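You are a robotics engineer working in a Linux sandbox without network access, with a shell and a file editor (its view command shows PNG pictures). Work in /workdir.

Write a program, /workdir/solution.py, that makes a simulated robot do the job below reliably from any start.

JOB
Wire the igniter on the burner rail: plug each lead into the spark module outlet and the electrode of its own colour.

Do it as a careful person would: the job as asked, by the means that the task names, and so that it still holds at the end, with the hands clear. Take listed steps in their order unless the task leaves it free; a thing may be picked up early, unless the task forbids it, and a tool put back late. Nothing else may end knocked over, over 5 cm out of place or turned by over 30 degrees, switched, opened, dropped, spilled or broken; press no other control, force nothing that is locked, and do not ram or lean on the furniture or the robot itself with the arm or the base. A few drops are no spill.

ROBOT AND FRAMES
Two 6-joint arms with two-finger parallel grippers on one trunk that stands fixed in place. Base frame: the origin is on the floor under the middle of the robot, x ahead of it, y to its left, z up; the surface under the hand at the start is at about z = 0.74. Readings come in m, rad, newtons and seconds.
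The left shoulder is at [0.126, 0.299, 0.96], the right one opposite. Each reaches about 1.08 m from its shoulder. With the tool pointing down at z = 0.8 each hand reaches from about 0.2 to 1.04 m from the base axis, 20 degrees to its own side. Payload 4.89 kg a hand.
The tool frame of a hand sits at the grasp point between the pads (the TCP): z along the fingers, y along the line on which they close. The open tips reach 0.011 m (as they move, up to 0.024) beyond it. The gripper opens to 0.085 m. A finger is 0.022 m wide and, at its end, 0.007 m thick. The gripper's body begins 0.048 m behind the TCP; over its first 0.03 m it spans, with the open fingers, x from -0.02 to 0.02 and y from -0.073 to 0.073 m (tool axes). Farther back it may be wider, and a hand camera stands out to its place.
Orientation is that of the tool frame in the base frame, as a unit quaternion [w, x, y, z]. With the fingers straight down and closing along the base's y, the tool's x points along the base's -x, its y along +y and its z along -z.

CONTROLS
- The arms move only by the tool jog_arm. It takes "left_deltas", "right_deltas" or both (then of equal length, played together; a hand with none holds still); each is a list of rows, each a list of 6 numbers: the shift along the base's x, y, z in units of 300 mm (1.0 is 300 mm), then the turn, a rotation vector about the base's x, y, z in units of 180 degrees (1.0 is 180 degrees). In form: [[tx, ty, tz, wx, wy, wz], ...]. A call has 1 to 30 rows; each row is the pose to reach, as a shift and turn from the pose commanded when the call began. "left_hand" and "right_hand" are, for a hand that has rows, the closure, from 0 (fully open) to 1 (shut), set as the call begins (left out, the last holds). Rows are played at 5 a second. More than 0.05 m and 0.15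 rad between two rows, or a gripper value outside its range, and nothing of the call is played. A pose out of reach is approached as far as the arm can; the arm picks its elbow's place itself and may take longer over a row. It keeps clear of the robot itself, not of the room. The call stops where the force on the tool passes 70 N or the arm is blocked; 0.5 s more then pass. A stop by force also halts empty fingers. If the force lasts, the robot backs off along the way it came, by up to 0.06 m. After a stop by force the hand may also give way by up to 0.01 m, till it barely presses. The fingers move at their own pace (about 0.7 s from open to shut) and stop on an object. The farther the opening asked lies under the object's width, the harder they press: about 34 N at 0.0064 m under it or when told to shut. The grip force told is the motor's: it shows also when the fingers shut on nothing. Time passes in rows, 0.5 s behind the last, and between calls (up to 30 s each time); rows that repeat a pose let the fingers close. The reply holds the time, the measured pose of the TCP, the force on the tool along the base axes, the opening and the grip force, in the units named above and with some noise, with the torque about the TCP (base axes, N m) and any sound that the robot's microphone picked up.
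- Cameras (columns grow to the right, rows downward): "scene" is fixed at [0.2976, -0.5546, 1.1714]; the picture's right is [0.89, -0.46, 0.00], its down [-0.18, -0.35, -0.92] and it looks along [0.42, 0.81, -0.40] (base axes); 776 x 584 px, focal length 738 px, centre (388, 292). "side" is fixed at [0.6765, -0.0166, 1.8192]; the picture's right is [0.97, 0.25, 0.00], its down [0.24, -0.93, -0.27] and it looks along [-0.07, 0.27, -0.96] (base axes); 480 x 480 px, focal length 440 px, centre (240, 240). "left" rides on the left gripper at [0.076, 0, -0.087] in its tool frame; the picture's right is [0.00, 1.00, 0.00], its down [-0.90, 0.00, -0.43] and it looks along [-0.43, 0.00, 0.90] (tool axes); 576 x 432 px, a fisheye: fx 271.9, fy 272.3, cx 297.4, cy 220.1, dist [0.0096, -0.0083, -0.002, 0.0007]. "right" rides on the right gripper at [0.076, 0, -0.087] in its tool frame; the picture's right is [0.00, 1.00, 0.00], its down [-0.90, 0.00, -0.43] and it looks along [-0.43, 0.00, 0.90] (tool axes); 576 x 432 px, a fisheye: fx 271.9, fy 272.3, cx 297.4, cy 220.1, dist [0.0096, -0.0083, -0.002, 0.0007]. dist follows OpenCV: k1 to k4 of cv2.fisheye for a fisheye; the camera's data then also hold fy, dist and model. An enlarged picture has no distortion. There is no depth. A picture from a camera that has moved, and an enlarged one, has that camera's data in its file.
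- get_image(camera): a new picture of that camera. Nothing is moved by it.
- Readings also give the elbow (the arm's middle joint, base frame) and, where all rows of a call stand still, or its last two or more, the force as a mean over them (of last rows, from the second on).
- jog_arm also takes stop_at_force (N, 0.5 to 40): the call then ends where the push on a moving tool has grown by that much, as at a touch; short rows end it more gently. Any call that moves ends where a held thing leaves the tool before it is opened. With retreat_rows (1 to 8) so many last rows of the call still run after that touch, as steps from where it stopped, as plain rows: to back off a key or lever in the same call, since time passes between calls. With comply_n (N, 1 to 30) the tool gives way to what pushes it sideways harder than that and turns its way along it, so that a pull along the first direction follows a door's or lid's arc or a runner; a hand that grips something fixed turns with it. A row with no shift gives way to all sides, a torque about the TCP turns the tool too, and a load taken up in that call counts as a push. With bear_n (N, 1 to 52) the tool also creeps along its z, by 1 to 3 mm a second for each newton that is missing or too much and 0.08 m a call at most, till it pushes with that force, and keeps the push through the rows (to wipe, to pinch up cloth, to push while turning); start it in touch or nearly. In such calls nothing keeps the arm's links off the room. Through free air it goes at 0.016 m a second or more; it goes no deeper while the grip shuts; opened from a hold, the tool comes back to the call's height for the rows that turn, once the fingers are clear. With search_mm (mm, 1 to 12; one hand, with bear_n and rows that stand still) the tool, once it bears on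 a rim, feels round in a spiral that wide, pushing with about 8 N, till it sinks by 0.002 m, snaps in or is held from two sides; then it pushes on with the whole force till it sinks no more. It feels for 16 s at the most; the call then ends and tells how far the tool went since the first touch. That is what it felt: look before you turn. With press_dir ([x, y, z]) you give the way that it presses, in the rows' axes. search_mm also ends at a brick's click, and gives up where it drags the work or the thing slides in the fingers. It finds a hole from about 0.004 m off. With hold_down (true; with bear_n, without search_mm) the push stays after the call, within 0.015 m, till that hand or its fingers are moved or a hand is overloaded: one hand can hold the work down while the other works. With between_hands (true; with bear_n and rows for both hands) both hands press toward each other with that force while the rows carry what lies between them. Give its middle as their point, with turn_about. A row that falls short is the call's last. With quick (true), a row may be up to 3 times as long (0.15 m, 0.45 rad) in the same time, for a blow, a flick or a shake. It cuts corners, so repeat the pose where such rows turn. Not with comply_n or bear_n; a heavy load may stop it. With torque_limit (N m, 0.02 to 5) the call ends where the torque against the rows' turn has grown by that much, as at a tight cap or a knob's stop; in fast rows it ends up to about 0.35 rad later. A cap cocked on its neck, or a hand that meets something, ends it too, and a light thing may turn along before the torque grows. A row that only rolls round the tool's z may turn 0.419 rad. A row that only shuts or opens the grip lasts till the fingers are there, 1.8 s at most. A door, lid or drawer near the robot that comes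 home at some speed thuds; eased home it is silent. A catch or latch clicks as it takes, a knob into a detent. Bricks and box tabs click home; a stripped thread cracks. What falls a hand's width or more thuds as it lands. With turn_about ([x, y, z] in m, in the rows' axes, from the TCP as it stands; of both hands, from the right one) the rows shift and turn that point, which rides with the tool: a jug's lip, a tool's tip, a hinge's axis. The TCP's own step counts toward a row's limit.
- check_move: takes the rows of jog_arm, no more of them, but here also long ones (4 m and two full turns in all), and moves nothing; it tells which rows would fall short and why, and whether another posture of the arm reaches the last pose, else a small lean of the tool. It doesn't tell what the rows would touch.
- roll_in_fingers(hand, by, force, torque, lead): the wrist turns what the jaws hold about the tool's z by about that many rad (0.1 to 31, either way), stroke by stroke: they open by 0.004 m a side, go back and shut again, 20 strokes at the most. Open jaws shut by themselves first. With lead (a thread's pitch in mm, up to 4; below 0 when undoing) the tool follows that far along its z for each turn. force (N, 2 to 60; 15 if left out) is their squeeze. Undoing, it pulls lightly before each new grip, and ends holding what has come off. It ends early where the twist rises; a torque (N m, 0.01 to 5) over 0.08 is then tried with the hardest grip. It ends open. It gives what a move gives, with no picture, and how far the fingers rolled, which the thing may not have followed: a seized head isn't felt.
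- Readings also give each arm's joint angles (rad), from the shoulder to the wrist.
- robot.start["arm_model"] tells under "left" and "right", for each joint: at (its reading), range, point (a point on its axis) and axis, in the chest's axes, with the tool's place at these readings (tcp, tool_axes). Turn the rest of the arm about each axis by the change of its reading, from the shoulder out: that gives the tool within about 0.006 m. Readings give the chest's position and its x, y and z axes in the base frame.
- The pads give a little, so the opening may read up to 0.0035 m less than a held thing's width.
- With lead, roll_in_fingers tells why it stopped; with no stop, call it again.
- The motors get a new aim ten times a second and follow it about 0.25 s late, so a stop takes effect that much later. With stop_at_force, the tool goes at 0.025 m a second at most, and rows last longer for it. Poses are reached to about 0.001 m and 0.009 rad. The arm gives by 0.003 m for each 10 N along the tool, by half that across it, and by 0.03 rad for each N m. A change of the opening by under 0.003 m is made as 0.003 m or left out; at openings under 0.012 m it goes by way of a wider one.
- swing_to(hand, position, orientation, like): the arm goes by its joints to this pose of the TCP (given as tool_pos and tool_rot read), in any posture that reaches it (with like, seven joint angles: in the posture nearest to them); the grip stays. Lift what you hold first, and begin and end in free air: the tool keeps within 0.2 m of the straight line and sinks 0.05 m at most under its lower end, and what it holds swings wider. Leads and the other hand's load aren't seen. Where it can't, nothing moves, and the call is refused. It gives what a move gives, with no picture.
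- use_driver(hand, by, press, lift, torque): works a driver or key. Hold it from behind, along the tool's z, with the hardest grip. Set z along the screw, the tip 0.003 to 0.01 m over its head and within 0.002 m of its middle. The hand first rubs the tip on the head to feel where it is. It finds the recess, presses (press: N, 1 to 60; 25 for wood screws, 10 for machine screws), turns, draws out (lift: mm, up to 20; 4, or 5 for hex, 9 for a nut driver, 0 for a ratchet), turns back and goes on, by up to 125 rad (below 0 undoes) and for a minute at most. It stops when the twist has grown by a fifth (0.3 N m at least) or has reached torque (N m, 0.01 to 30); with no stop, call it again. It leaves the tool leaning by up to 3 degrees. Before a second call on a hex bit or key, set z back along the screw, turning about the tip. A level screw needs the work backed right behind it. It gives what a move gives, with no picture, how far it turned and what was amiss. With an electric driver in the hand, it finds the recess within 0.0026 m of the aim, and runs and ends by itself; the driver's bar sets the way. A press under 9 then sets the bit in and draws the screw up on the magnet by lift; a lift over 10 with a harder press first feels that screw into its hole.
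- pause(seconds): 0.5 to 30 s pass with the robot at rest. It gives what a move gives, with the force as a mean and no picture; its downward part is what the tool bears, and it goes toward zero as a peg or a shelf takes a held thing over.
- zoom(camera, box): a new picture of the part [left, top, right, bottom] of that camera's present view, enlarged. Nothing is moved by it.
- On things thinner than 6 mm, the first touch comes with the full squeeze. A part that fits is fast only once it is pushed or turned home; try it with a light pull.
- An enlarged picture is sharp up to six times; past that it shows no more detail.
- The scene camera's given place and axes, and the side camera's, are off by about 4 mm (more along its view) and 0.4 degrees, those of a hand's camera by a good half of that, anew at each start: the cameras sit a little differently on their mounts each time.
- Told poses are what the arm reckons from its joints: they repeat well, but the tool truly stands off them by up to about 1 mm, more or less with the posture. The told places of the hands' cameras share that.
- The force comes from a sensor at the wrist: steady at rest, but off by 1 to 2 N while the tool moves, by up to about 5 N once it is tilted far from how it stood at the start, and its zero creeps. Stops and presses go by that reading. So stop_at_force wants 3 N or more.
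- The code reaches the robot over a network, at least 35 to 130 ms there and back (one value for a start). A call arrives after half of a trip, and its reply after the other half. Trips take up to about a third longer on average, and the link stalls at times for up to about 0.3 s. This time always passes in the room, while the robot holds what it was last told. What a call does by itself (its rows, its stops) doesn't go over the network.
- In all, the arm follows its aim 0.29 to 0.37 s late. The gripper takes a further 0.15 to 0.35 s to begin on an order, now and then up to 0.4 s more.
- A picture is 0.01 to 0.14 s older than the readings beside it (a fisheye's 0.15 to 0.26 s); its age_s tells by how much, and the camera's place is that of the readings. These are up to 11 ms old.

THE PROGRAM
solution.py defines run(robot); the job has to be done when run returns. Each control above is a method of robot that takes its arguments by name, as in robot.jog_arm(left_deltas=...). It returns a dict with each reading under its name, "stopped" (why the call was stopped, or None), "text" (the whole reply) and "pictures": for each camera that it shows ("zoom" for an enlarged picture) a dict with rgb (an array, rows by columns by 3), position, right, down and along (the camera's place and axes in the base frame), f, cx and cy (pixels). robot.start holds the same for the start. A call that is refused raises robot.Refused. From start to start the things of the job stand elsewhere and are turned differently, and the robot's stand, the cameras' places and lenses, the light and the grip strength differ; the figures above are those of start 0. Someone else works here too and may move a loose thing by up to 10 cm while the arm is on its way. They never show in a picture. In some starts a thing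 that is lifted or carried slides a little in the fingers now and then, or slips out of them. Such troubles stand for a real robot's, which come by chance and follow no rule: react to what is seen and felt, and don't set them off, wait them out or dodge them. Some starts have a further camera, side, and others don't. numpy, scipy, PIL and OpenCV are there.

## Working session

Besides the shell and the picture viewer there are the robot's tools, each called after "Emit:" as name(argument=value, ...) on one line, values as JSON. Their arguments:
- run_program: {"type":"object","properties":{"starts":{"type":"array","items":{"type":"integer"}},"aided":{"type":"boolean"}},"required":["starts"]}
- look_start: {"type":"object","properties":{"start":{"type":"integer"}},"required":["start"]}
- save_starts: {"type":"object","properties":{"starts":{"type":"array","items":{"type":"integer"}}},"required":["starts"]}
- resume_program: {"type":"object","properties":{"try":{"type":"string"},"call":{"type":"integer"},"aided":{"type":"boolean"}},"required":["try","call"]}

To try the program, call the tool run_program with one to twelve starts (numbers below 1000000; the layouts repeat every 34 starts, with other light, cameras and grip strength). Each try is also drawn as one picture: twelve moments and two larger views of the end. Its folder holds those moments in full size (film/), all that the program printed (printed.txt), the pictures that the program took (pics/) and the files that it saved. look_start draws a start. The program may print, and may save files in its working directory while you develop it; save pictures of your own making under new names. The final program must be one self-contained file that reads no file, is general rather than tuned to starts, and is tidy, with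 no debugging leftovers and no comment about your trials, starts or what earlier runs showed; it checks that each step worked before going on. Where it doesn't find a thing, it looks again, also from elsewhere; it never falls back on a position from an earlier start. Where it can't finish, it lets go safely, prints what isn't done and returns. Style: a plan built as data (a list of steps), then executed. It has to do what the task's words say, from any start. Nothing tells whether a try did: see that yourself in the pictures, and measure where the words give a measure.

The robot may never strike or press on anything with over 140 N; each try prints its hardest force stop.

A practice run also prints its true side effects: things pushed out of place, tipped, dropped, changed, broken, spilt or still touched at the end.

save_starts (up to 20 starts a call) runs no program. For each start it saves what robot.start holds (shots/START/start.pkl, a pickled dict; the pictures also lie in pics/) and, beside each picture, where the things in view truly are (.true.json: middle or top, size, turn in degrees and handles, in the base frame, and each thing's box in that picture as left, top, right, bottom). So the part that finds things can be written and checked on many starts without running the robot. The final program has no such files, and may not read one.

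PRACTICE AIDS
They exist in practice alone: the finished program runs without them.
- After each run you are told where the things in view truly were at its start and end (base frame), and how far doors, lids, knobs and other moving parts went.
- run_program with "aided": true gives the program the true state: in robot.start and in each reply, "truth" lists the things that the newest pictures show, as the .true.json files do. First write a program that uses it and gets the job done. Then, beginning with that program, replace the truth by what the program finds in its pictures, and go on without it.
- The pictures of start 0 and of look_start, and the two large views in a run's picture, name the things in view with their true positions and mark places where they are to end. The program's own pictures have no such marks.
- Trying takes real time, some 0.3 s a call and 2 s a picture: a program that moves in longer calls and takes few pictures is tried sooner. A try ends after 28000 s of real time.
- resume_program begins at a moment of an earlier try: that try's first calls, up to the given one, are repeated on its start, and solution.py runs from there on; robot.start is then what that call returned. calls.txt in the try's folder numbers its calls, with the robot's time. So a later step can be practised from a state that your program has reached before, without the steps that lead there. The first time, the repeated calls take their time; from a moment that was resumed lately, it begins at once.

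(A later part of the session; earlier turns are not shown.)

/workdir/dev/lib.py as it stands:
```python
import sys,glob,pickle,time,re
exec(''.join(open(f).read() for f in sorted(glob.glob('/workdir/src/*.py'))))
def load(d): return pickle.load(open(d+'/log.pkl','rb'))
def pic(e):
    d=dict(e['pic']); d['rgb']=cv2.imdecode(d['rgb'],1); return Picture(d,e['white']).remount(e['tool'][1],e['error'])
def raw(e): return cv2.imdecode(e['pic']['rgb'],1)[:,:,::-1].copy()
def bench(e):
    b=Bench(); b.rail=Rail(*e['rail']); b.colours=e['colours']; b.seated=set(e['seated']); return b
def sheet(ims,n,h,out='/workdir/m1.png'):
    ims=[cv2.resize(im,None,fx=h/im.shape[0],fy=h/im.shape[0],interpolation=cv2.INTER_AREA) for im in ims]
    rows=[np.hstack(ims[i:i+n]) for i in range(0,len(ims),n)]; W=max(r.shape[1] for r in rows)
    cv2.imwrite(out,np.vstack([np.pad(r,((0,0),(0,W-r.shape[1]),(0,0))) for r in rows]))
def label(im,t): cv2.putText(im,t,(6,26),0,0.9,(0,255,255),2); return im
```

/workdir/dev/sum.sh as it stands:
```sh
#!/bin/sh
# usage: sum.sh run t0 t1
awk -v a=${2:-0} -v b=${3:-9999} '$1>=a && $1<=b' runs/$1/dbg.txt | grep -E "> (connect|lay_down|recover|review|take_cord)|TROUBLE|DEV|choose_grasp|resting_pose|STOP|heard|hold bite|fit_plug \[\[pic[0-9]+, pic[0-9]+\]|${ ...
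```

Emit:
run_program(starts=[323,330,331,332,333,334,335,336,337,338,339,340], aided=true)

```text
start 323: the program ran to its end; ended at 834 s after 363 calls; force stops 0; side effects: none; picture: runs/041_start323/film.png
truly, at the start (base frame, m): yellow igniter lead middle [0.76, 0.682, 0.746]; yellow plug middle [0.652, 0.694, 0.75], turned -84.0 degrees; yellow plug middle [0.657, 0.646, 0.75], turned -84.0 degrees; blue igniter lead middle [0.773, 0.567, 0.746]; blue plug middle [0.665, 0.579, 0.75], turned -84.0 degrees; blue plug middle [0.67, 0.531, 0.75], turned -84.0 degrees; red igniter lead middle [0.73, 0.011, 0.746]; red plug middle [0.621, 0.01, 0.75], turned -77.0 degrees; red plug middle [0.632, -0.036, 0.75], turned -77.0 degrees; green igniter lead middle [0.756, -0.102, 0.746]; green plug middle [0.647, -0.103, 0.75], turned -77.0 degrees; green plug middle [0.658, -0.149, 0.75], turned -77.0 degrees; second lead tray middle [0.711, -0.053, 0.747], turned -77.0 degrees; burner rail middle [0.742, 0.3, 0.766], turned -89.0 degrees
truly, at the end (base frame, m): yellow igniter lead middle [0.767, 0.261, 0.83]; yellow plug middle [0.749, 0.338, 0.803], turned -130.0 degrees; yellow plug middle [0.677, 0.248, 0.803], turned -89.0 degrees; blue igniter lead middle [0.75, 0.235, 0.809]; blue plug middle [0.75, 0.186, 0.803], turned -134.0 degrees; blue plug middle [0.677, 0.282, 0.803], turned -91.0 degrees; red igniter lead middle [0.752, 0.345, 0.825]; red plug middle [0.677, 0.316, 0.803], turned 10.0 degrees; red plug middle [0.748, 0.414, 0.803], turned -101.0 degrees; green igniter lead middle [0.767, 0.328, 0.864]; green plug middle [0.677, 0.35, 0.803], turned -89.0 degrees; green plug middle [0.75, 0.262, 0.803],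 turned -96.0 degrees; burner rail middle [0.742, 0.3, 0.766], turned -89.0 degrees
red outlet: dev drop
red outlet: stopped in row 1 (left hand): the force on the tool changed by as much as was asked; the commanded pose now lies on the row's line, as far along as the tool got
All four leads are plugged in at both ends.

start 330: the program ran to its end; ended at 581 s after 266 calls; force stops 0; side effects: none; picture: runs/041_start330/film.png
truly, at the start (base frame, m): yellow igniter lead middle [0.827, 0.675, 0.746]; yellow plug middle [0.72, 0.699, 0.75], turned -90.0 degrees; yellow plug middle [0.72, 0.651, 0.75], turned -90.0 degrees; blue igniter lead middle [0.827, 0.559, 0.746]; blue plug middle [0.72, 0.583, 0.75], turned -90.0 degrees; blue plug middle [0.72, 0.535, 0.75], turned -90.0 degrees; red igniter lead middle [0.783, 0.019, 0.746]; red plug middle [0.682, 0.061, 0.75], turned -100.0 degrees; red plug middle [0.674, 0.014, 0.75], turned -100.0 degrees; green igniter lead middle [0.763, -0.095, 0.746]; green plug middle [0.662, -0.053, 0.75], turned -100.0 degrees; green plug middle [0.654, -0.101, 0.75], turned -100.0 degrees; second lead tray middle [0.741, -0.033, 0.747], turned -100.0 degrees; burner rail middle [0.728, 0.294, 0.766], turned -97.0 degrees
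truly, at the end (base frame, m): yellow igniter lead middle [0.749, 0.256, 0.823]; yellow plug middle [0.74, 0.331, 0.803], turned -137.0 degrees; yellow plug middle [0.657, 0.252, 0.803], turned -103.0 degrees; blue igniter lead middle [0.73, 0.218, 0.809]; blue plug middle [0.721, 0.18, 0.803], turned -102.0 degrees; blue plug middle [0.661, 0.286, 0.803], turned -103.0 degrees; red igniter lead middle [0.75, 0.329, 0.84]; red plug middle [0.666, 0.32, 0.803], turned -91.0 degrees; red plug middle [0.749, 0.407, 0.803], turned -127.0 degrees; green igniter lead middle [0.755, 0.323, 0.866]; green plug middle [0.67, 0.353, 0.803], turned -97.0 degrees; green plug middle [0.73, 0.256, 0.803], turned -97.0 degrees; burner rail middle [0.728, 0.294, 0.766], turned -97.0 degrees
All four leads are plugged in at both ends.

start 331: the program crashed; ended at 2003 s after 982 calls; force stops 0; side effects: none; picture: runs/041_start331/film.png
truly, at the start (base frame, m): yellow igniter lead middle [0.825, 0.772, 0.746]; yellow plug middle [0.725, 0.815, 0.75], turned -101.0 degrees; yellow plug middle [0.716, 0.768, 0.75], turned -101.0 degrees; blue igniter lead middle [0.803, 0.658, 0.746]; blue plug middle [0.703, 0.702, 0.75], turned -101.0 degrees; blue plug middle [0.694, 0.654, 0.75], turned -101.0 degrees; red igniter lead middle [0.743, 0.1, 0.746]; red plug middle [0.642, 0.14, 0.75], turned -99.0 degrees; red plug middle [0.634, 0.093, 0.75], turned -99.0 degrees; green igniter lead middle [0.725, -0.014, 0.746]; green plug middle [0.624, 0.026, 0.75], turned -99.0 degrees; green plug middle [0.617, -0.022, 0.75], turned -99.0 degrees; second lead tray middle [0.702, 0.048, 0.747], turned -99.0 degrees
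truly, at the end (base frame, m): yellow igniter lead middle [0.884, 0.715, 0.761]; yellow plug middle [0.854, 0.789, 0.757], turned -148.0 degrees; yellow plug middle [0.874, 0.785, 0.75], turned 58.0 degrees; blue igniter lead middle [0.69, 0.273, 0.803]; blue plug middle [0.725, 0.269, 0.803], turned -119.0 degrees; blue plug middle [0.648, 0.361, 0.803], turned -93.0 degrees; red igniter lead middle [0.68, 0.451, 0.819]; red plug middle [0.646, 0.395, 0.803], turned 174.0 degrees; red plug middle [0.712, 0.496, 0.803], turned -41.0 degrees; green igniter lead middle [0.68, 0.44, 0.807]; green plug middle [0.585, 0.429, 0.747], turned -169.0 degrees; green plug middle [0.721, 0.345, 0.803], turned -78.0 degrees; burner rail middle [0.712, 0.382, 0.766], turned -87.0 degrees; first lead tray middle [0.783, 0.721, 0.747], turned -101.0 degrees; second lead tray middle [0.702, 0.048, 0.747], turned -99.0 degrees
yellow electrode: dev drop
red electrode: dev drop
green electrode: dev drop
yellow outlet: the fingers shut to 0.0000 m, not to 0.0036 m
yellow outlet: the fingers can get neither at the plug nor at its cord
yellow outlet: the fingers can get neither at the plug nor at its cord
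red outlet: the fingers shut to 0.0055 m, not to 0.013 m
red outlet: the fingers met something above the plug
red outlet: the plug does not sit well in the fingers
green outlet: dev drop
green outlet: the fingers met something above the plug
Traceback (most recent call last):
  File "solution.py", line 1436, in run
    try: _run(_Robot(robot))
         ~~~~^^^^^^^^^^^^^^^
  File "solution.py", line 1320, in run
    step(job, *arguments)
    ~~~~^^^^^^^^^^^^^^^^^
  File "solution.py", line 1305, in mend
    self.connect(*name)
    ~~~~~~~~~~~~^^^^^^^
  File "solution.py", line 1370, in g
    try: out=f(*a,**k)
             ~^^^^^^^^
  File "solution.py", line 1283, in connect
    if not (self.take(name) and self.plug_in(name)):
            ~~~~~~~~~^^^^^^
  File "solution.py", line 1370, in g
    try: out=f(*a,**k)
             ~^^^^^^^^
  File "solution.py", line 1084, in take
    self.pinch(plug, grasp, 2 * BODY_RADIUS)
    ~~~~~~~~~~^^^^^^^^^^^^^^^^^^^^^^^^^^^^^^
  File "solution.py", line 1370, in g
    try: out=f(*a,**k)
             ~^^^^^^^^
  File "solution.py", line 1122, in pinch
    arm.move(pose, guard=4, step=0.01)
    ~~~~~~~~^^^^^^^^^^^^^^^^^^^^^^^^^^
  File "solution.py", line 624, in move
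    return self.follow(self.pose.way_to(self.unwound(goal), step), opening, guard, rest)
           ~~~~~~~~~~~^^^^^^^^^^^^^^^^^^^^^^^^^^^^^^^^^^^^^^^^^^^^^^^^^^^^^^^^^^^^^^^^^^
  File "solution.py", line 636, in follow
    if not self.jog(rows, opening, **options):
           ~~~~~~~~^^^^^^^^^^^^^^^^^^^^^^^^^^
  File "solution.py", line 619, in jog
    self.reply = self.robot.jog_arm(**{f"{self.side}_deltas": np.array(rows).tolist()}, **options)
                 ~~~~~~~~~~~~~~~~~~^^^^^^^^^^^^^^^^^^^^^^^^^^^^^^^^^^^^^^^^^^^^^^^^^^^^^^^^^^^^^^^
  File "solution.py", line 1358, in call
    if _S['t']>_CAP: raise SystemError('development time limit')
                     ^^^^^^^^^^^^^^^^^^^^^^^^^^^^^^^^^^^^^^^^^^^
SystemError: development time limit

start 332: the program ran to its end; ended at 760 s after 347 calls; force stops 0; side effects: none; picture: runs/041_start332/film.png
truly, at the start (base frame, m): yellow igniter lead middle [0.744, 0.757, 0.746]; yellow plug middle [0.642, 0.795, 0.75], turned -98.0 degrees; yellow plug middle [0.635, 0.748, 0.75], turned -98.0 degrees; blue igniter lead middle [0.727, 0.642, 0.746]; blue plug middle [0.625, 0.681, 0.75], turned -98.0 degrees; blue plug middle [0.619, 0.633, 0.75], turned -98.0 degrees; red igniter lead middle [0.77, 0.133, 0.746]; red plug middle [0.663, 0.156, 0.75], turned -90.0 degrees; red plug middle [0.664, 0.108, 0.75], turned -90.0 degrees; green igniter lead middle [0.77, 0.017, 0.746]; green plug middle [0.664, 0.04, 0.75], turned -90.0 degrees; green plug middle [0.664, -0.008, 0.75], turned -90.0 degrees; second lead tray middle [0.738, 0.074, 0.747], turned -90.0 degrees; first lead tray middle [0.703, 0.704, 0.747], turned -98.0 degrees
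truly, at the end (base frame, m): yellow igniter lead middle [0.716, 0.35, 0.813]; yellow plug middle [0.702, 0.42, 0.803], turned -125.0 degrees; yellow plug middle [0.625, 0.334, 0.803], turned -94.0 degrees; blue igniter lead middle [0.677, 0.306, 0.81]; blue plug middle [0.627, 0.369, 0.803], turned -102.0 degrees; blue plug middle [0.694, 0.268, 0.803], turned -100.0 degrees; red igniter lead middle [0.712, 0.422, 0.834]; red plug middle [0.629, 0.403, 0.803], turned -92.0 degrees; red plug middle [0.706, 0.495, 0.803], turned -72.0 degrees; green igniter lead middle [0.723, 0.412, 0.85]; green plug middle [0.631, 0.436, 0.803], turned -94.0 degrees; green plug middle [0.698, 0.344, 0.803], turned -107.0 degrees; burner rail middle [0.693, 0.382, 0.766], turned -93.0 degrees
blue outlet: dev drop
red electrode: dev drop
All four leads are plugged in at both ends.

start 333: the program ran to its end; ended at 806 s after 356 calls; force stops 0; side effects: none; picture: runs/041_start333/film.png
truly, at the start (base frame, m): yellow igniter lead middle [0.744, 0.795, 0.746]; yellow plug middle [0.638, 0.821, 0.75], turned -92.0 degrees; yellow plug middle [0.636, 0.774, 0.75], turned -92.0 degrees; blue igniter lead middle [0.74, 0.679, 0.746]; blue plug middle [0.635, 0.706, 0.75], turned -92.0 degrees; blue plug middle [0.633, 0.658, 0.75], turned -92.0 degrees; red igniter lead middle [0.821, 0.12, 0.746]; red plug middle [0.712, 0.107, 0.75], turned -71.0 degrees; red plug middle [0.728, 0.062, 0.75], turned -71.0 degrees; green igniter lead middle [0.859, 0.01, 0.746]; green plug middle [0.751, -0.003, 0.75], turned -71.0 degrees; green plug middle [0.767, -0.048, 0.75], turned -71.0 degrees; second lead tray middle [0.809, 0.054, 0.747], turned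 -71.0 degrees; burner rail middle [0.707, 0.405, 0.766], turned -92.0 degrees
truly, at the end (base frame, m): yellow igniter lead middle [0.652, 0.411, 0.821]; yellow plug middle [0.715, 0.443, 0.803], turned -134.0 degrees; yellow plug middle [0.64, 0.356, 0.803], turned 149.0 degrees; blue igniter lead middle [0.712, 0.366, 0.808]; blue plug middle [0.711, 0.29, 0.803], turned -74.0 degrees; blue plug middle [0.641, 0.39, 0.803], turned -100.0 degrees; red igniter lead middle [0.689, 0.512, 0.811]; red plug middle [0.642, 0.424, 0.803], turned -86.0 degrees; red plug middle [0.717, 0.519, 0.803], turned -64.0 degrees; green igniter lead middle [0.73, 0.444, 0.854]; green plug middle [0.643, 0.458, 0.803], turned -96.0 degrees; green plug middle [0.713, 0.367, 0.803], turned -6.0 degrees; burner rail middle [0.707, 0.405, 0.766], turned -92.0 degrees
yellow outlet: dev drop
red electrode: dev drop
All four leads are plugged in at both ends.

start 334: the program ran to its end; ended at 1201 s after 533 calls; force stops 0; side effects: none; picture: runs/041_start334/film.png
truly, at the start (base frame, m): yellow igniter lead middle [0.712, 0.748, 0.746]; yellow plug middle [0.603, 0.745, 0.75], turned -75.0 degrees; yellow plug middle [0.615, 0.698, 0.75], turned -75.0 degrees; blue igniter lead middle [0.741, 0.636, 0.746]; blue plug middle [0.632, 0.632, 0.75], turned -75.0 degrees; blue plug middle [0.644, 0.586, 0.75], turned -75.0 degrees; red igniter lead middle [0.806, 0.058, 0.746]; red plug middle [0.698, 0.042, 0.75], turned -69.0 degrees; red plug middle [0.715, -0.003, 0.75], turned -69.0 degrees; green igniter lead middle [0.847, -0.051, 0.746]; green plug middle [0.739, -0.066, 0.75], turned -69.0 degrees; green plug middle [0.756, -0.111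, 0.75], turned -69.0 degrees; burner rail middle [0.692, 0.351, 0.766], turned -86.0 degrees; first lead tray middle [0.695, 0.684, 0.747], turned -75.0 degrees
truly, at the end (base frame, m): yellow igniter lead middle [0.719, 0.31, 0.821]; yellow plug middle [0.696, 0.39, 0.803], turned -131.0 degrees; yellow plug middle [0.631, 0.295, 0.803], turned -94.0 degrees; blue igniter lead middle [0.703, 0.29, 0.804]; blue plug middle [0.708, 0.238, 0.803], turned -145.0 degrees; blue plug middle [0.629, 0.329, 0.803], turned -90.0 degrees; red igniter lead middle [0.704, 0.406, 0.838]; red plug middle [0.626, 0.363, 0.803], turned -83.0 degrees; red plug middle [0.691, 0.465, 0.803], turned -176.0 degrees; green igniter lead middle [0.708, 0.396, 0.843]; green plug middle [0.624, 0.397, 0.803], turned -75.0 degrees; green plug middle [0.702, 0.314, 0.803], turned -130.0 degrees; burner rail middle [0.692, 0.351, 0.766], turned -86.0 degrees
red electrode: dev drop
red electrode: the plug has moved
green electrode: the fingers met something above the plug
green electrode: the fingers met something above the plug
green electrode: the fingers met something above the plug
green electrode: dev drop
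All four leads are plugged in at both ends.

start 335: the program ran to its end; ended at 918 s after 399 calls; force stops 0; side effects: none; picture: runs/041_start335/film.png
truly, at the start (base frame, m): yellow igniter lead middle [0.833, 0.684, 0.746]; yellow plug middle [0.724, 0.687, 0.75], turned -79.0 degrees; yellow plug middle [0.733, 0.64, 0.75], turned -79.0 degrees; blue igniter lead middle [0.855, 0.57, 0.746]; blue plug middle [0.746, 0.573, 0.75], turned -79.0 degrees; blue plug middle [0.755, 0.526, 0.75], turned -79.0 degrees; red igniter lead middle [0.719, -0.006, 0.746]; red plug middle [0.614, 0.022, 0.75], turned -92.0 degrees; red plug middle [0.612, -0.026, 0.75], turned -92.0 degrees; green igniter lead middle [0.714, -0.122, 0.746]; green plug middle [0.609, -0.094, 0.75], turned -92.0 degrees; green plug middle [0.607, -0.142, 0.75], turned -92.0 degrees; second lead tray middle [0.684, -0.063, 0.747], turned -92.0 degrees; burner rail middle [0.74, 0.298, 0.766], turned -95.0 degrees; first lead tray middle [0.812, 0.621, 0.747], turned -79.0 degrees
truly, at the end (base frame, m): yellow igniter lead middle [0.765, 0.258, 0.832]; yellow plug middle [0.75, 0.335, 0.803], turned -141.0 degrees; yellow plug middle [0.67, 0.253, 0.803], turned -96.0 degrees; blue igniter lead middle [0.749, 0.253, 0.815]; blue plug middle [0.736, 0.184, 0.803], turned -103.0 degrees; blue plug middle [0.673, 0.287, 0.803], turned -103.0 degrees; red igniter lead middle [0.759, 0.337, 0.841]; red plug middle [0.676, 0.321, 0.803], turned -90.0 degrees; red plug middle [0.757, 0.411, 0.803], turned -63.0 degrees; green igniter lead middle [0.765, 0.332, 0.857]; green plug middle [0.679, 0.355, 0.803], turned 50.0 degrees; green plug middle [0.743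, 0.259, 0.803], turned -97.0 degrees; burner rail middle [0.74, 0.298, 0.766], turned -95.0 degrees
yellow electrode: the fingers shut to 0.0147 m, not to 0.013 m
green outlet: dev drop
All four leads are plugged in at both ends.

start 336: the program ran to its end; ended at 914 s after 430 calls; force stops 0; side effects: none; picture: runs/041_start336/film.png
truly, at the start (base frame, m): yellow igniter lead middle [0.795, 0.734, 0.746]; yellow plug middle [0.701, 0.789, 0.75], turned -108.0 degrees; yellow plug middle [0.687, 0.744, 0.75], turned -108.0 degrees; blue igniter lead middle [0.759, 0.624, 0.746]; blue plug middle [0.666, 0.679, 0.75], turned -108.0 degrees; blue plug middle [0.651, 0.633, 0.75], turned -108.0 degrees; red igniter lead middle [0.783, 0.046, 0.746]; red plug middle [0.684, 0.092, 0.75], turned -102.0 degrees; red plug middle [0.674, 0.045, 0.75], turned -102.0 degrees; green igniter lead middle [0.757, -0.067, 0.746]; green plug middle [0.659, -0.021, 0.75], turned -102.0 degrees; green plug middle [0.648, -0.068, 0.75], turned -102.0 degrees; second lead tray middle [0.738, -0.004, 0.747], turned -102.0 degrees; burner rail middle [0.714, 0.338, 0.766], turned -84.0 degrees; first lead tray middle [0.746, 0.688, 0.747], turned -108.0 degrees
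truly, at the end (base frame, m): yellow igniter lead middle [0.739, 0.308, 0.818]; yellow plug middle [0.717, 0.377, 0.803], turned -87.0 degrees; yellow plug middle [0.654, 0.281, 0.803], turned -89.0 degrees; blue igniter lead middle [0.736, 0.27, 0.808]; blue plug middle [0.733, 0.226, 0.803], turned -93.0 degrees; blue plug middle [0.651, 0.315, 0.803], turned -84.0 degrees; red igniter lead middle [0.741, 0.334, 0.811]; red plug middle [0.648, 0.349, 0.803], turned -83.0 degrees; red plug middle [0.712, 0.242, 0.769], turned 28.0 degrees; green igniter lead middle [0.735, 0.375, 0.855]; green plug middle [0.644, 0.382, 0.803], turned -95.0 degrees; green plug middle [0.725, 0.301, 0.803], turned -59.0 degrees; burner rail middle [0.714, 0.338, 0.766], turned -84.0 degrees
red electrode: dev drop
red electrode: the fingers can get neither at the plug nor at its cord
red electrode: the fingers can get neither at the plug nor at its cord
red electrode: the fingers can get neither at the plug nor at its cord
red electrode: the fingers can get neither at the plug nor at its cord
red electrode: the fingers can get neither at the plug nor at its cord
red electrode: the fingers can get neither at the plug nor at its cord
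red electrode: the fingers can get neither at the plug nor at its cord
red electrode: the fingers can get neither at the plug nor at its cord
Not plugged in: red electrode

start 337: the program ran to its end; ended at 580 s after 265 calls; force stops 0; side effects: none; picture: runs/041_start337/film.png
truly, at the start (base frame, m): yellow igniter lead middle [0.718, 0.703, 0.746]; yellow plug middle [0.61, 0.717, 0.75], turned -85.0 degrees; yellow plug middle [0.614, 0.669, 0.75], turned -85.0 degrees; blue igniter lead middle [0.728, 0.587, 0.746]; blue plug middle [0.62, 0.601, 0.75], turned -85.0 degrees; blue plug middle [0.625, 0.554, 0.75], turned -85.0 degrees; red igniter lead middle [0.76, -0.008, 0.746]; red plug middle [0.66, 0.036, 0.75], turned -101.0 degrees; red plug middle [0.651, -0.011, 0.75], turned -101.0 degrees; green igniter lead middle [0.737, -0.121, 0.746]; green plug middle [0.638, -0.077, 0.75], turned -101.0 degrees; green plug middle [0.628, -0.125, 0.75], turned -101.0 degrees; second lead tray middle [0.717, -0.058, 0.747], turned -101.0 degrees; burner rail middle [0.682, 0.288, 0.766], turned -87.0 degrees
truly, at the end (base frame, m): yellow igniter lead middle [0.706, 0.255, 0.816]; yellow plug middle [0.687, 0.327, 0.803], turned -140.0 degrees; yellow plug middle [0.62, 0.233, 0.803], turned -89.0 degrees; blue igniter lead middle [0.695, 0.21, 0.808]; blue plug middle [0.696, 0.175, 0.803], turned -105.0 degrees; blue plug middle [0.618, 0.267, 0.803], turned -88.0 degrees; red igniter lead middle [0.692, 0.36, 0.814]; red plug middle [0.616, 0.301, 0.803], turned -97.0 degrees; red plug middle [0.682, 0.403, 0.803], turned -62.0 degrees; green igniter lead middle [0.704, 0.321, 0.863]; green plug middle [0.614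, 0.335, 0.803], turned -89.0 degrees; green plug middle [0.692, 0.251, 0.803], turned -79.0 degrees; burner rail middle [0.682, 0.288, 0.766], turned -87.0 degrees
All four leads are plugged in at both ends.

start 338: the program ran to its end; ended at 725 s after 328 calls; force stops 0; side effects: none; picture: runs/041_start338/film.png
truly, at the start (base frame, m): yellow igniter lead middle [0.753, 0.776, 0.746]; yellow plug middle [0.655, 0.825, 0.75], turned -104.0 degrees; yellow plug middle [0.644, 0.779, 0.75], turned -104.0 degrees; blue igniter lead middle [0.724, 0.664, 0.746]; blue plug middle [0.627, 0.713, 0.75], turned -104.0 degrees; blue plug middle [0.616, 0.666, 0.75], turned -104.0 degrees; red igniter lead middle [0.808, 0.128, 0.746]; red plug middle [0.706, 0.167, 0.75], turned -99.0 degrees; red plug middle [0.699, 0.12, 0.75], turned -99.0 degrees; green igniter lead middle [0.79, 0.013, 0.746]; green plug middle [0.688, 0.053, 0.75], turned -99.0 degrees; green plug middle [0.681, 0.005, 0.75], turned -99.0 degrees; burner rail middle [0.714, 0.4, 0.766], turned -92.0 degrees; second lead tray middle [0.767, 0.075, 0.747], turned -99.0 degrees; first lead tray middle [0.707, 0.728, 0.747], turned -104.0 degrees
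truly, at the end (base frame, m): yellow igniter lead middle [0.742, 0.367, 0.825]; yellow plug middle [0.722, 0.438, 0.803], turned -132.0 degrees; yellow plug middle [0.647, 0.351, 0.803], turned -93.0 degrees; blue igniter lead middle [0.718, 0.36, 0.81]; blue plug middle [0.717, 0.286, 0.803], turned -82.0 degrees; blue plug middle [0.648, 0.386, 0.803], turned -87.0 degrees; red igniter lead middle [0.734, 0.44, 0.838]; red plug middle [0.65, 0.42, 0.803], turned -89.0 degrees; red plug middle [0.725, 0.514, 0.803], turned -98.0 degrees; green igniter lead middle [0.744, 0.432, 0.848]; green plug middle [0.651, 0.454, 0.803], turned -94.0 degrees; green plug middle [0.72, 0.362, 0.803], turned -113.0 degrees; burner rail middle [0.714, 0.4, 0.766], turned -92.0 degrees
blue outlet: dev drop
All four leads are plugged in at both ends.

start 339: the program ran to its end; ended at 1344 s after 560 calls; force stops 0; side effects: none; picture: runs/041_start339/film.png
truly, at the start (base frame, m): yellow igniter lead middle [0.736, 0.795, 0.746]; yellow plug middle [0.628, 0.782, 0.75], turned -70.0 degrees; yellow plug middle [0.644, 0.737, 0.75], turned -70.0 degrees; blue igniter lead middle [0.774, 0.686, 0.746]; blue plug middle [0.666, 0.673, 0.75], turned -70.0 degrees; blue plug middle [0.682, 0.627, 0.75], turned -70.0 degrees; red igniter lead middle [0.707, 0.118, 0.746]; red plug middle [0.597, 0.116, 0.75], turned -76.0 degrees; red plug middle [0.609, 0.07, 0.75], turned -76.0 degrees; green igniter lead middle [0.734, 0.006, 0.746]; green plug middle [0.625, 0.003, 0.75], turned -76.0 degrees; green plug middle [0.637, -0.043, 0.75], turned -76.0 degrees; second lead tray middle [0.689, 0.054, 0.747], turned -76.0 degrees; burner rail middle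 [0.693, 0.383, 0.766], turned -88.0 degrees
truly, at the end (base frame, m): yellow igniter lead middle [0.724, 0.302, 0.804]; yellow plug middle [0.813, 0.396, 0.75], turned 135.0 degrees; yellow plug middle [0.63, 0.33, 0.803], turned -89.0 degrees; blue igniter lead middle [0.708, 0.305, 0.809]; blue plug middle [0.704, 0.27, 0.803], turned -96.0 degrees; blue plug middle [0.629, 0.364, 0.803], turned -89.0 degrees; red igniter lead middle [0.706, 0.431, 0.825]; red plug middle [0.628, 0.398, 0.803], turned -93.0 degrees; red plug middle [0.697, 0.497, 0.803], turned -43.0 degrees; green igniter lead middle [0.717, 0.413, 0.864]; green plug middle [0.627, 0.432, 0.803], turned -91.0 degrees; green plug middle [0.701, 0.345, 0.803], turned -100.0 degrees; burner rail middle [0.693, 0.383, 0.766], turned -88.0 degrees
yellow electrode: dev drop
yellow electrode: the fingers met something above the plug
yellow electrode: the fingers met something above the plug
yellow electrode: the fingers met something above the plug
yellow electrode: the fingers can get neither at the plug nor at its cord
yellow electrode: the fingers can get neither at the plug nor at its cord
yellow electrode: the fingers met something above the plug
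yellow electrode: the fingers met something above the plug
yellow electrode: the fingers met something above the plug
yellow electrode: the fingers can get neither at the plug nor at its cord
yellow electrode: the fingers can get neither at the plug nor at its cord
yellow electrode: the fingers met something above the plug
yellow electrode: the fingers met something above the plug
yellow electrode: the fingers met something above the plug
yellow electrode: the fingers can get neither at the plug nor at its cord
yellow electrode: the fingers can get neither at the plug nor at its cord
yellow electrode: the fingers met something above the plug
yellow electrode: the fingers met something above the plug
yellow electrode: the fingers met something above the plug
yellow electrode: the fingers can get neither at the plug nor at its cord
yellow electrode: the fingers can get neither at the plug nor at its cord
Not plugged in: yellow electrode

start 340: the program ran to its end; ended at 764 s after 326 calls; force stops 0; side effects: none; picture: runs/041_start340/film.png
truly, at the start (base frame, m): yellow igniter lead middle [0.817, 0.678, 0.746]; yellow plug middle [0.716, 0.719, 0.75], turned -100.0 degrees; yellow plug middle [0.708, 0.672, 0.75], turned -100.0 degrees; blue igniter lead middle [0.798, 0.564, 0.746]; blue plug middle [0.697, 0.605, 0.75], turned -100.0 degrees; blue plug middle [0.689, 0.558, 0.75], turned -100.0 degrees; red igniter lead middle [0.701, 0.002, 0.746]; red plug middle [0.594, 0.026, 0.75], turned -90.0 degrees; red plug middle [0.594, -0.022, 0.75], turned -90.0 degrees; green igniter lead middle [0.701, -0.114, 0.746]; green plug middle [0.594, -0.09, 0.75], turned -90.0 degrees; green plug middle [0.594, -0.138, 0.75], turned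 -90.0 degrees; second lead tray middle [0.668, -0.056, 0.747], turned -90.0 degrees; burner rail middle [0.726, 0.288, 0.766], turned -80.0 degrees
truly, at the end (base frame, m): yellow igniter lead middle [0.753, 0.256, 0.819]; yellow plug middle [0.726, 0.327, 0.803], turned -136.0 degrees; yellow plug middle [0.671, 0.226, 0.803], turned -85.0 degrees; blue igniter lead middle [0.734, 0.186, 0.809]; blue plug middle [0.753, 0.177, 0.803], turned -120.0 degrees; blue plug middle [0.665, 0.26, 0.803], turned -84.0 degrees; red igniter lead middle [0.732, 0.325, 0.851]; red plug middle [0.659, 0.293, 0.803], turned -77.0 degrees; red plug middle [0.712, 0.402, 0.803], turned -90.0 degrees; green igniter lead middle [0.742, 0.322, 0.864]; green plug middle [0.652, 0.327, 0.803], turned -83.0 degrees; green plug middle [0.739, 0.252, 0.803], turned 144.0 degrees; burner rail middle [0.726, 0.288, 0.766], turned -80.0 degrees
green electrode: dev drop
All four leads are plugged in at both ends.
```

```bash
cd /workdir; python dev/brief.py 041 | cut -c1-330 | grep -E "323|330|337|335|moved"; sh dev/sum.sh 041_start339 230 420 "take_cord|cord_pieces" | head -30
```

```text
041_start323 | bo@33 ok nosnap | be@91 ok nosnap | yo@159 ok nosnap | ye@226 ok nosnap | ro@289 DROP322 thud323 [326 dev drop] CORD341 LAY369 [393 stopped in row 1 (left hand): the forc] CORD414 LAY439 ok nosnap | re@535 LAY561 ok nosnap | go@665 ok nosnap | ge@736 ok nosnap REV END  833.9 
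041_start330 | bo@33 ok nosnap | be@88 ok nosnap | yo@155 ok nosnap | ye@223 ok nosnap | ro@285 ok nosnap | re@353 ok nosnap | go@419 ok nosnap | ge@487 ok nosnap REV END  581.3 
041_start334 | bo@32 ok nosnap | be@87 ok nosnap | yo@153 ok nosnap | ye@219 ok nosnap | ro@282 ok nosnap | re@352 DROP392 [396 dev drop] [415 the plug has moved] CORD437 LAY471 CORD519 LAY556 CORD630 LAY658 LAY725 ok nosnap | go@836 ok nosnap | ge@899 [927 the fingers met something above the pl] [954 the fingers met something a
041_start335 | bo@36 ok nosnap | be@92 LAY119 ok nosnap | yo@212 ok nosnap | ye@280 CORD293 LAY327 CORD367 LAY401 [458 the fingers shut to 0.0147 m, not to 0] ok nosnap | ro@523 ok nosnap | re@591 ok nosnap | go@658 DROP692 thud693 [696 dev drop] CORD706 LAY734 ok nosnap | ge@823 ok nosnap REV END  918.2 
      moved 46 471 first lead tray [-16.  14.   0.   9.]
041_start337 | bo@32 ok nosnap | be@87 ok nosnap | yo@154 ok nosnap | ye@223 ok nosnap | ro@284 ok nosnap | re@350 ok nosnap | go@418 ok nosnap | ge@485 ok nosnap REV END  579.7 
 235.8 > connect [yellow, electrode] call 104
 248.8    fit pic27 [Plug(c=[0.6483, 0.5983, 0.7547] yaw=-78 rise=17.4), [1.0, 0.9854]] ERR [0.3, 0.3, 1.7] rise_true 17
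 248.8    Grasp(yaw=-78 lean=40 d=0.0035 o=0.030) 
 255.6    fit pic28 [Plug(c=[0.6476, 0.598, 0.7534] yaw=-79 rise=17.2), [0.9927, 0.9204]] ERR [-0.4, -0.0, 0.4] rise_true 17
 255.6    None 
 262.1 > lay_down [yellow] call 117
 262.1    resting_pose [yellow] -> Pose([0.8457, 0.4004, 0.7729] -162 -40) 
 292.6     jog#120 [0.8459, 0.4005, 0.7706] F [-0.5, -1.7, 1.0] gap 0.0127 40.2 {'stop_at_force': 4} STOP row 13 : force
 319.3    fit pic31 [Plug(c=[0.8634, 0.4089, 0.7481] yaw=-156 rise=5.4), [0.9237, 1.0]] ERR [-1.6, -0.1, 1.1] rise_true 5
 319.3    Grasp(yaw=-156 lean=45 d=0.0070 o=0.030) 
 326.6    fit pic32 [Plug(c=[0.8635, 0.4088, 0.7484] yaw=-156 rise=5.2), [1.0, 0.8]] ERR [-1.5, -0.2, 1.4] rise_true 5
 326.6    Grasp(yaw=-156 lean=45 d=0.0070 o=0.030) 
 341.1   ! DEV DROP
 342.4     jog#143 [0.817, 0.4056, 0.8664] F [1.2, -1.2, 0.7] gap 0.0404 0.0 {} heard: thud
 345.1   ! plug_in TROUBLE dev drop
 345.1 > recover [yellow] call 145
 359.8    fit pic35 [Plug(c=[0.8148, 0.3947, 0.7501] yaw=-103 rise=19.9), [1.0, 1.0]] ERR [-0.2, -0.3, 0.1] rise_true 20
 359.8    Grasp(yaw=-103 lean=35 d=0.0035 o=0.022) 
 365.9    fit pic36 [Plug(c=[0.8144, 0.3948, 0.7493] yaw=-103 rise=19.9), [1.0, 0.9369]] ERR [-0.6, -0.2, -0.7] rise_true 20
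 365.9    Grasp(yaw=-93 lean=35 d=0.0035 o=0.022) 
 370.4     jog#158 [0.8138, 0.388, 0.7791] F [0.2, -0.4, 0.8] gap 0.022 0.1 {'stop_at_force': 4} STOP row 6 : force
 370.4   ! pinch TROUBLE the fingers met something above the plug
 370.4   ! take TROUBLE the fingers met something above the plug
 370.4 > recover [yellow] call 158
 389.3    fit pic39 [Plug(c=[0.8146, 0.3948, 0.75] yaw=-103 rise=19.9), [1.0, 1.0]] ERR [-0.4, -0.2, 0.0] rise_true 20
 389.3    Grasp(yaw=-113 lean=-15 d=0.0060 o=0.022) 
 395.6    fit pic40 [Plug(c=[0.8143, 0.3947, 0.7496] yaw=-103 rise=19.5), [1.0, 1.0]] ERR [-0.7, -0.3, -0.4] rise_true 20
 395.6    Grasp(yaw=-113 lean=-15 d=0.0035 o=0.022) 
 400.0     jog#169 [0.82, 0.4043, 0.7709] F [3.6, 0.1, 2.1] gap 0.022 0.1 {'stop_at_force': 4} STOP row 6 : force
 400.0   ! pinch TROUBLE the fingers met something above the plug
```

```bash
cd /workdir && sh dev/sum.sh 041_start336 380 470 "cord_pieces" | head -14; cat dev/v1.py; sed -n 95,179p src/d_plug.py
```

```text
 398.3    hold bite 7.0 -> 6.1 lean 35 -> 34 along 2.2
 407.4     jog#175 [0.6251, 0.3461, 0.8142] F [0.1, 3.1, 5.0] gap 0.0129 37.5 {'bear_n': 25} sank: [-0.0013, 0.0001, -0.0143] | heard: snap | STOP row 11 
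 421.1 > connect [red, electrode] call 181
 434.1    fit pic42 [Plug(c=[0.6675, 0.0982, 0.7514] yaw=81 rise=7.4), [0.7881, 1.0]] ERR [-1.5, 2.2, -0.6] rise_true 7
 434.1    Grasp(yaw=81 lean=45 d=0.0070 o=0.030) 
 440.5    fit pic43 [Plug(c=[0.6678, 0.0981, 0.752] yaw=81 rise=7.2), [1.0, 0.9381]] ERR [-1.2, 2.1, -0.0] rise_true 7
 440.5    Grasp(yaw=81 lean=45 d=0.0070 o=0.030) 
 461.4   ! DEV DROP
 465.4   ! plug_in TROUBLE dev drop
 465.4 > recover [red] call 203
exec(open('/workdir/dev/lib.py').read())
L=load('/workdir/runs/'+sys.argv[1])
idx=[int(a) for a in sys.argv[3:]]
sheet([label(raw(L[i]),'%d t%.0f'%(i,L[i]['t'])) for i in idx],int(sys.argv[2]),int(1500/int(sys.argv[2])*0.75))
    spacing = 0.0007 * picture.focal[0] / np.linalg.norm(plug.middle - picture.position)
    found = []
    for k in (0, 1):
        run = np.r_[0, np.cumsum(np.linalg.norm(np.diff(hulls[k], axis=0), axis=1))]
        for length in np.arange(0.5 * spacing, run[-1], spacing):
            i = np.searchsorted(run, length) - 1
            point = parts[k][i] + (parts[k][i + 1] - parts[k][i]) * (length - run[i]) / (run[i + 1] - run[i])
            dx, dy = unit(hulls[k][i + 1] - hulls[k][i])
            pixel = tuple(map(float, picture.project(point)))
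            hidden = any(cv2.pointPolygonTest(hulls[j], pixel, True) > -spacing for j in range(3) if j != k)
            if not hidden and (point - plug.front) @ plug.axis < SLEEVE[-1][0] - 0.001:
                found.append(np.r_[point, dy, -dx])
    return np.array(found)[:, :3], np.array(found)[:, 3:]


def edges(picture, colour, plug, reach, held):
    """Outline points of a plug, each with the normal of a plane through the camera and the true edge."""
    points, outward = outline(picture, plug)
    if held:
        along = (points - plug.front) @ plug.axis
        aside = (points - plug.front) @ unit(np.cross(plug.axis, plug.front - picture.position))
        free = (along < 0.003) | (np.abs(aside) < 0.0052)
        points, outward = points[free], outward[free]
    scale = picture.focal[0] / np.linalg.norm(plug.middle - picture.position)
    steps = np.arange(-reach * scale - 3, reach * scale + 3.01, 0.5)
    pixels = picture.project(points)
    rgb = read(picture.rgb, pixels[:, None] + steps[:, None] * outward[:, None])
    amount = excess(rgb, colour)
    strength = amount / (rgb.max(2) + 12)
    fall = -ndimage.gaussian_filter1d(amount, 2.0, axis=1, order=1, mode="nearest")
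    within = ndimage.shift(strength, (0, 6), order=0, mode="nearest")
    beyond = ndimage.shift(strength, (0, -6), order=0, mode="nearest")
    fall = np.maximum(fall, 0) * np.clip((within - beyond) / 0.15, 0, 1) * (within > COLOURED)
    peak = (fall * np.exp(-0.5 * (steps / steps[-1]) ** 2)).argmax(1)
    near = fall * (np.abs(np.arange(len(steps)) - peak[:, None]) <= 3)
    seen = near.sum(1) > 1.5
    pixels = (pixels + outward * (near @ steps / np.maximum(near.sum(1), 1e-9))[:, None])[seen]
    tangent = outward[seen] @ [[0, 1], [-1, 0]]
    return points[seen], unit(np.cross(picture.rays(pixels), picture.rays(pixels + tangent))), len(points)


def fit_plug(pictures, colour, plug, held=False, doubt=(0.01, 0.5)):
    """Fit a plug to its outlines. Returns it and the share of each outline that it explains.

    doubt is how far (m, rad) the given pose may be off.
    """
    start = plug
    for reach in (0.003, 0.003, 0.0015, 0.001, 0.0006, 0.0006):
        seen = [edges(picture, colour, plug, reach, held) for picture in pictures]
        points, normals = (np.concatenate([s[k] for s in seen]) for k in (0, 1))
        gaps = [np.sum((s[0] - picture.position) * s[1], 1) for s, picture in zip(seen, pictures)]
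        slopes = np.c_[normals, np.cross(points - plug.middle, normals)]
        prior = 1 / np.repeat(doubt, 3)
        drift = np.r_[plug.middle - start.middle, np.cross(start.axis, plug.axis)]
        change = np.zeros(6)
        for _ in range(6):
            misses = np.concatenate(gaps) + slopes @ change
            weights = 1 / 0.0003 / np.sqrt(1 + (misses / (reach / 4)) ** 2)
            change = np.linalg.lstsq(np.r_[slopes * weights[:, None], np.diag(prior)],
                                     -np.r_[np.concatenate(gaps) * weights, drift * prior], rcond=None)[0]
        plug = plug.moved(change)
    return plug, np.array([np.sum(np.abs(gap) < 0.0005) / s[2] for gap, s in zip(gaps, seen)])


def cord_pieces(pictures, colour, around, z):
    """Straight pieces of cord (middle, direction) that all pictures show round a point and over height z."""
    span = np.arange(-0.12, 0.12, 0.0015)
    points = grid(around[0] + span, around[1] + span, z + span[span >= 0]).reshape(-1, 3)
    for picture in pictures:
        points = points[picture.sample(picture.strength(colour), points) > COLOURED]
    pieces = []
    for point in points[::3]:
        near = points[np.linalg.norm(points - point, axis=1) < PAD]
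        middle = near.mean(0)
        if len(near) > 12 and all(np.linalg.norm(middle - other) > 0.004 for other, _ in pieces):
            spread, axes = np.linalg.eigh(np.cov(near.T))
            if spread[2] > 0.005 ** 2 and spread[1] < 0.0025 ** 2:
                pieces.append((middle, axes[:, 2] * np.sign(axes[:, 2] @ (middle - around))))
    return pieces


def crowded(pictures, colour, points):
    """Whether all pictures show one and the same other colour at any of the points."""
    return any(np.min([p.sample(p.strength(other), points) for p in pictures], axis=0).max() > COLOURED
               for other in COLOURS if other != colour)
```

```bash
cd /workdir && sh dev/sum.sh 041_start335 275 525 "cord_pieces|> pinch" | cut -c1-170; python - <<'EOF'
import pickle
L=pickle.load(open('/workdir/runs/041_start335/log.pkl','rb'))
print([(i,round(e['t'])) for i,e in enumerate(L) if 280<e['t']<490])
EOF
```

```text
 280.4 > connect [yellow, electrode] call 123
 293.7    fit pic31 [Plug(c=[0.7193, 0.504, 0.7529] yaw=-85 rise=13.0), [0.9781, 1.0]] ERR [-0.7, -1.0, -0.1] rise_true 13
 293.7    None 
 293.7 > take_cord [yellow, Plug(c=[0.7193, 0.504, 0.7529] yaw=-85 rise=13.0), []] call 129
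 315.2    cord_pieces [[pic33, pic34, pic35], yellow] -> [..11] 
 321.7 > pinch [Plug(c=[0.7222, 0.4557, 0.7622] yaw=-84 rise=0.0), Grasp(yaw=-84 lean=0 d=0.0050 o=0.022), 0.004] call 140
 325.5     jog#142 [0.7222, 0.4521, 0.784] F [-0.6, -1.1, 0.7] gap 0.0216 0.0 {'stop_at_force': 4} STOP row 6 : force
 327.7 > lay_down [yellow] call 144
 327.7   ! resting_pose TROUBLE there is no room to lay the plug down
 347.6     jog#147 [0.722, 0.4522, 0.7839] F [-0.6, -1.5, 1.6] gap 0.0028 23.9 {'stop_at_force': 4} STOP row 12 : force
 367.9    fit pic37 [Plug(c=[0.7127, 0.5033, 0.7528] yaw=-78 rise=13.6), [1.0, 1.0]] ERR [-1.3, -0.7, -0.2] rise_true 13
 367.9    None 
 367.9 > take_cord [yellow, Plug(c=[0.7127, 0.5033, 0.7528] yaw=-78 rise=13.6), []] call 155
 388.6    cord_pieces [[pic39, pic40, pic41], yellow] -> [..11] 
 395.2 > pinch [Plug(c=[0.7254, 0.4352, 0.7625] yaw=-72 rise=0.0), Grasp(yaw=-72 lean=0 d=0.0050 o=0.022), 0.004] call 166
 399.0     jog#168 [0.7272, 0.4321, 0.7838] F [0.4, -0.9, 0.0] gap 0.0221 0.1 {'stop_at_force': 4} STOP row 6 : force
 401.5 > lay_down [yellow] call 170
 401.5   ! resting_pose TROUBLE there is no room to lay the plug down
 421.6     jog#173 [0.7274, 0.4317, 0.7846] F [0.3, -1.6, 2.1] gap 0.0028 24.0 {'stop_at_force': 4} STOP row 13 : force
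 441.2    fit pic43 [Plug(c=[0.7078, 0.4983, 0.7532] yaw=-75 rise=18.1), [1.0, 1.0]] ERR [-1.2, -0.7, 0.2] rise_true 18
 441.2    Grasp(yaw=-75 lean=45 d=0.0070 o=0.030) 
 447.7    fit pic44 [Plug(c=[0.7084, 0.4987, 0.7542] yaw=-75 rise=18.1), [1.0, 1.0]] ERR [-0.6, -0.3, 1.2] rise_true 18
 447.7    Grasp(yaw=-75 lean=45 d=0.0070 o=0.030) 
 447.7 > pinch [Plug(c=[0.7084, 0.4987, 0.7542] yaw=-75 rise=18.1), Grasp(yaw=-75 lean=45 d=0.0070 o=0.030), 0.013] call 184
 458.7   ! pinch TROUBLE the fingers shut to 0.0147 m, not to 0.013 m
 458.7   ! take TROUBLE the fingers shut to 0.0147 m, not to 0.013 m
 458.7 > recover [yellow] call 188
 475.5    fit pic47 [Plug(c=[0.7105, 0.4984, 0.7533] yaw=-76 rise=18.6), [1.0, 1.0]] ERR [-1.5, -0.6, 0.3] rise_true 18
 475.5    Grasp(yaw=-86 lean=50 d=0.0070 o=0.022) 
 482.1    fit pic48 [Plug(c=[0.711, 0.4986, 0.7541] yaw=-76 rise=18.7), [1.0, 1.0]] ERR [-1.0, -0.4, 1.1] rise_true 18
 482.1    Grasp(yaw=-86 lean=45 d=0.0060 o=0.022) 
 482.1 > pinch [Plug(c=[0.711, 0.4986, 0.7541] yaw=-76 rise=18.7), Grasp(yaw=-86 lean=45 d=0.0060 o=0.022), 0.013] call 197
 502.0    hold bite 6.0 -> 4.9 lean 45 -> 45 along -1.4
 510.4     jog#212 [0.7283, 0.3375, 0.8204] F [-1.5, 0.1, 10.0] gap 0.0129 23.8 {'bear_n': 25} sank: [-0.0009, -0.0005, -0.011] | heard: snap | STOP row 11 
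 523.8 > connect [red, outlet] call 218
[(30, 289), (31, 289), (32, 294), (33, 300), (34, 308), (35, 315), (36, 364), (37, 364), (38, 368), (39, 374), (40, 382), (41, 389), (42, 437), (43, 437), (44, 441), (45, 448), (46, 471), (47, 471), (48, 476), (49, 482)]
```

```bash
cd /workdir && python dev/v1.py 041_start335 3 30 33 35 42 44 46
```

```text
(no output)
```

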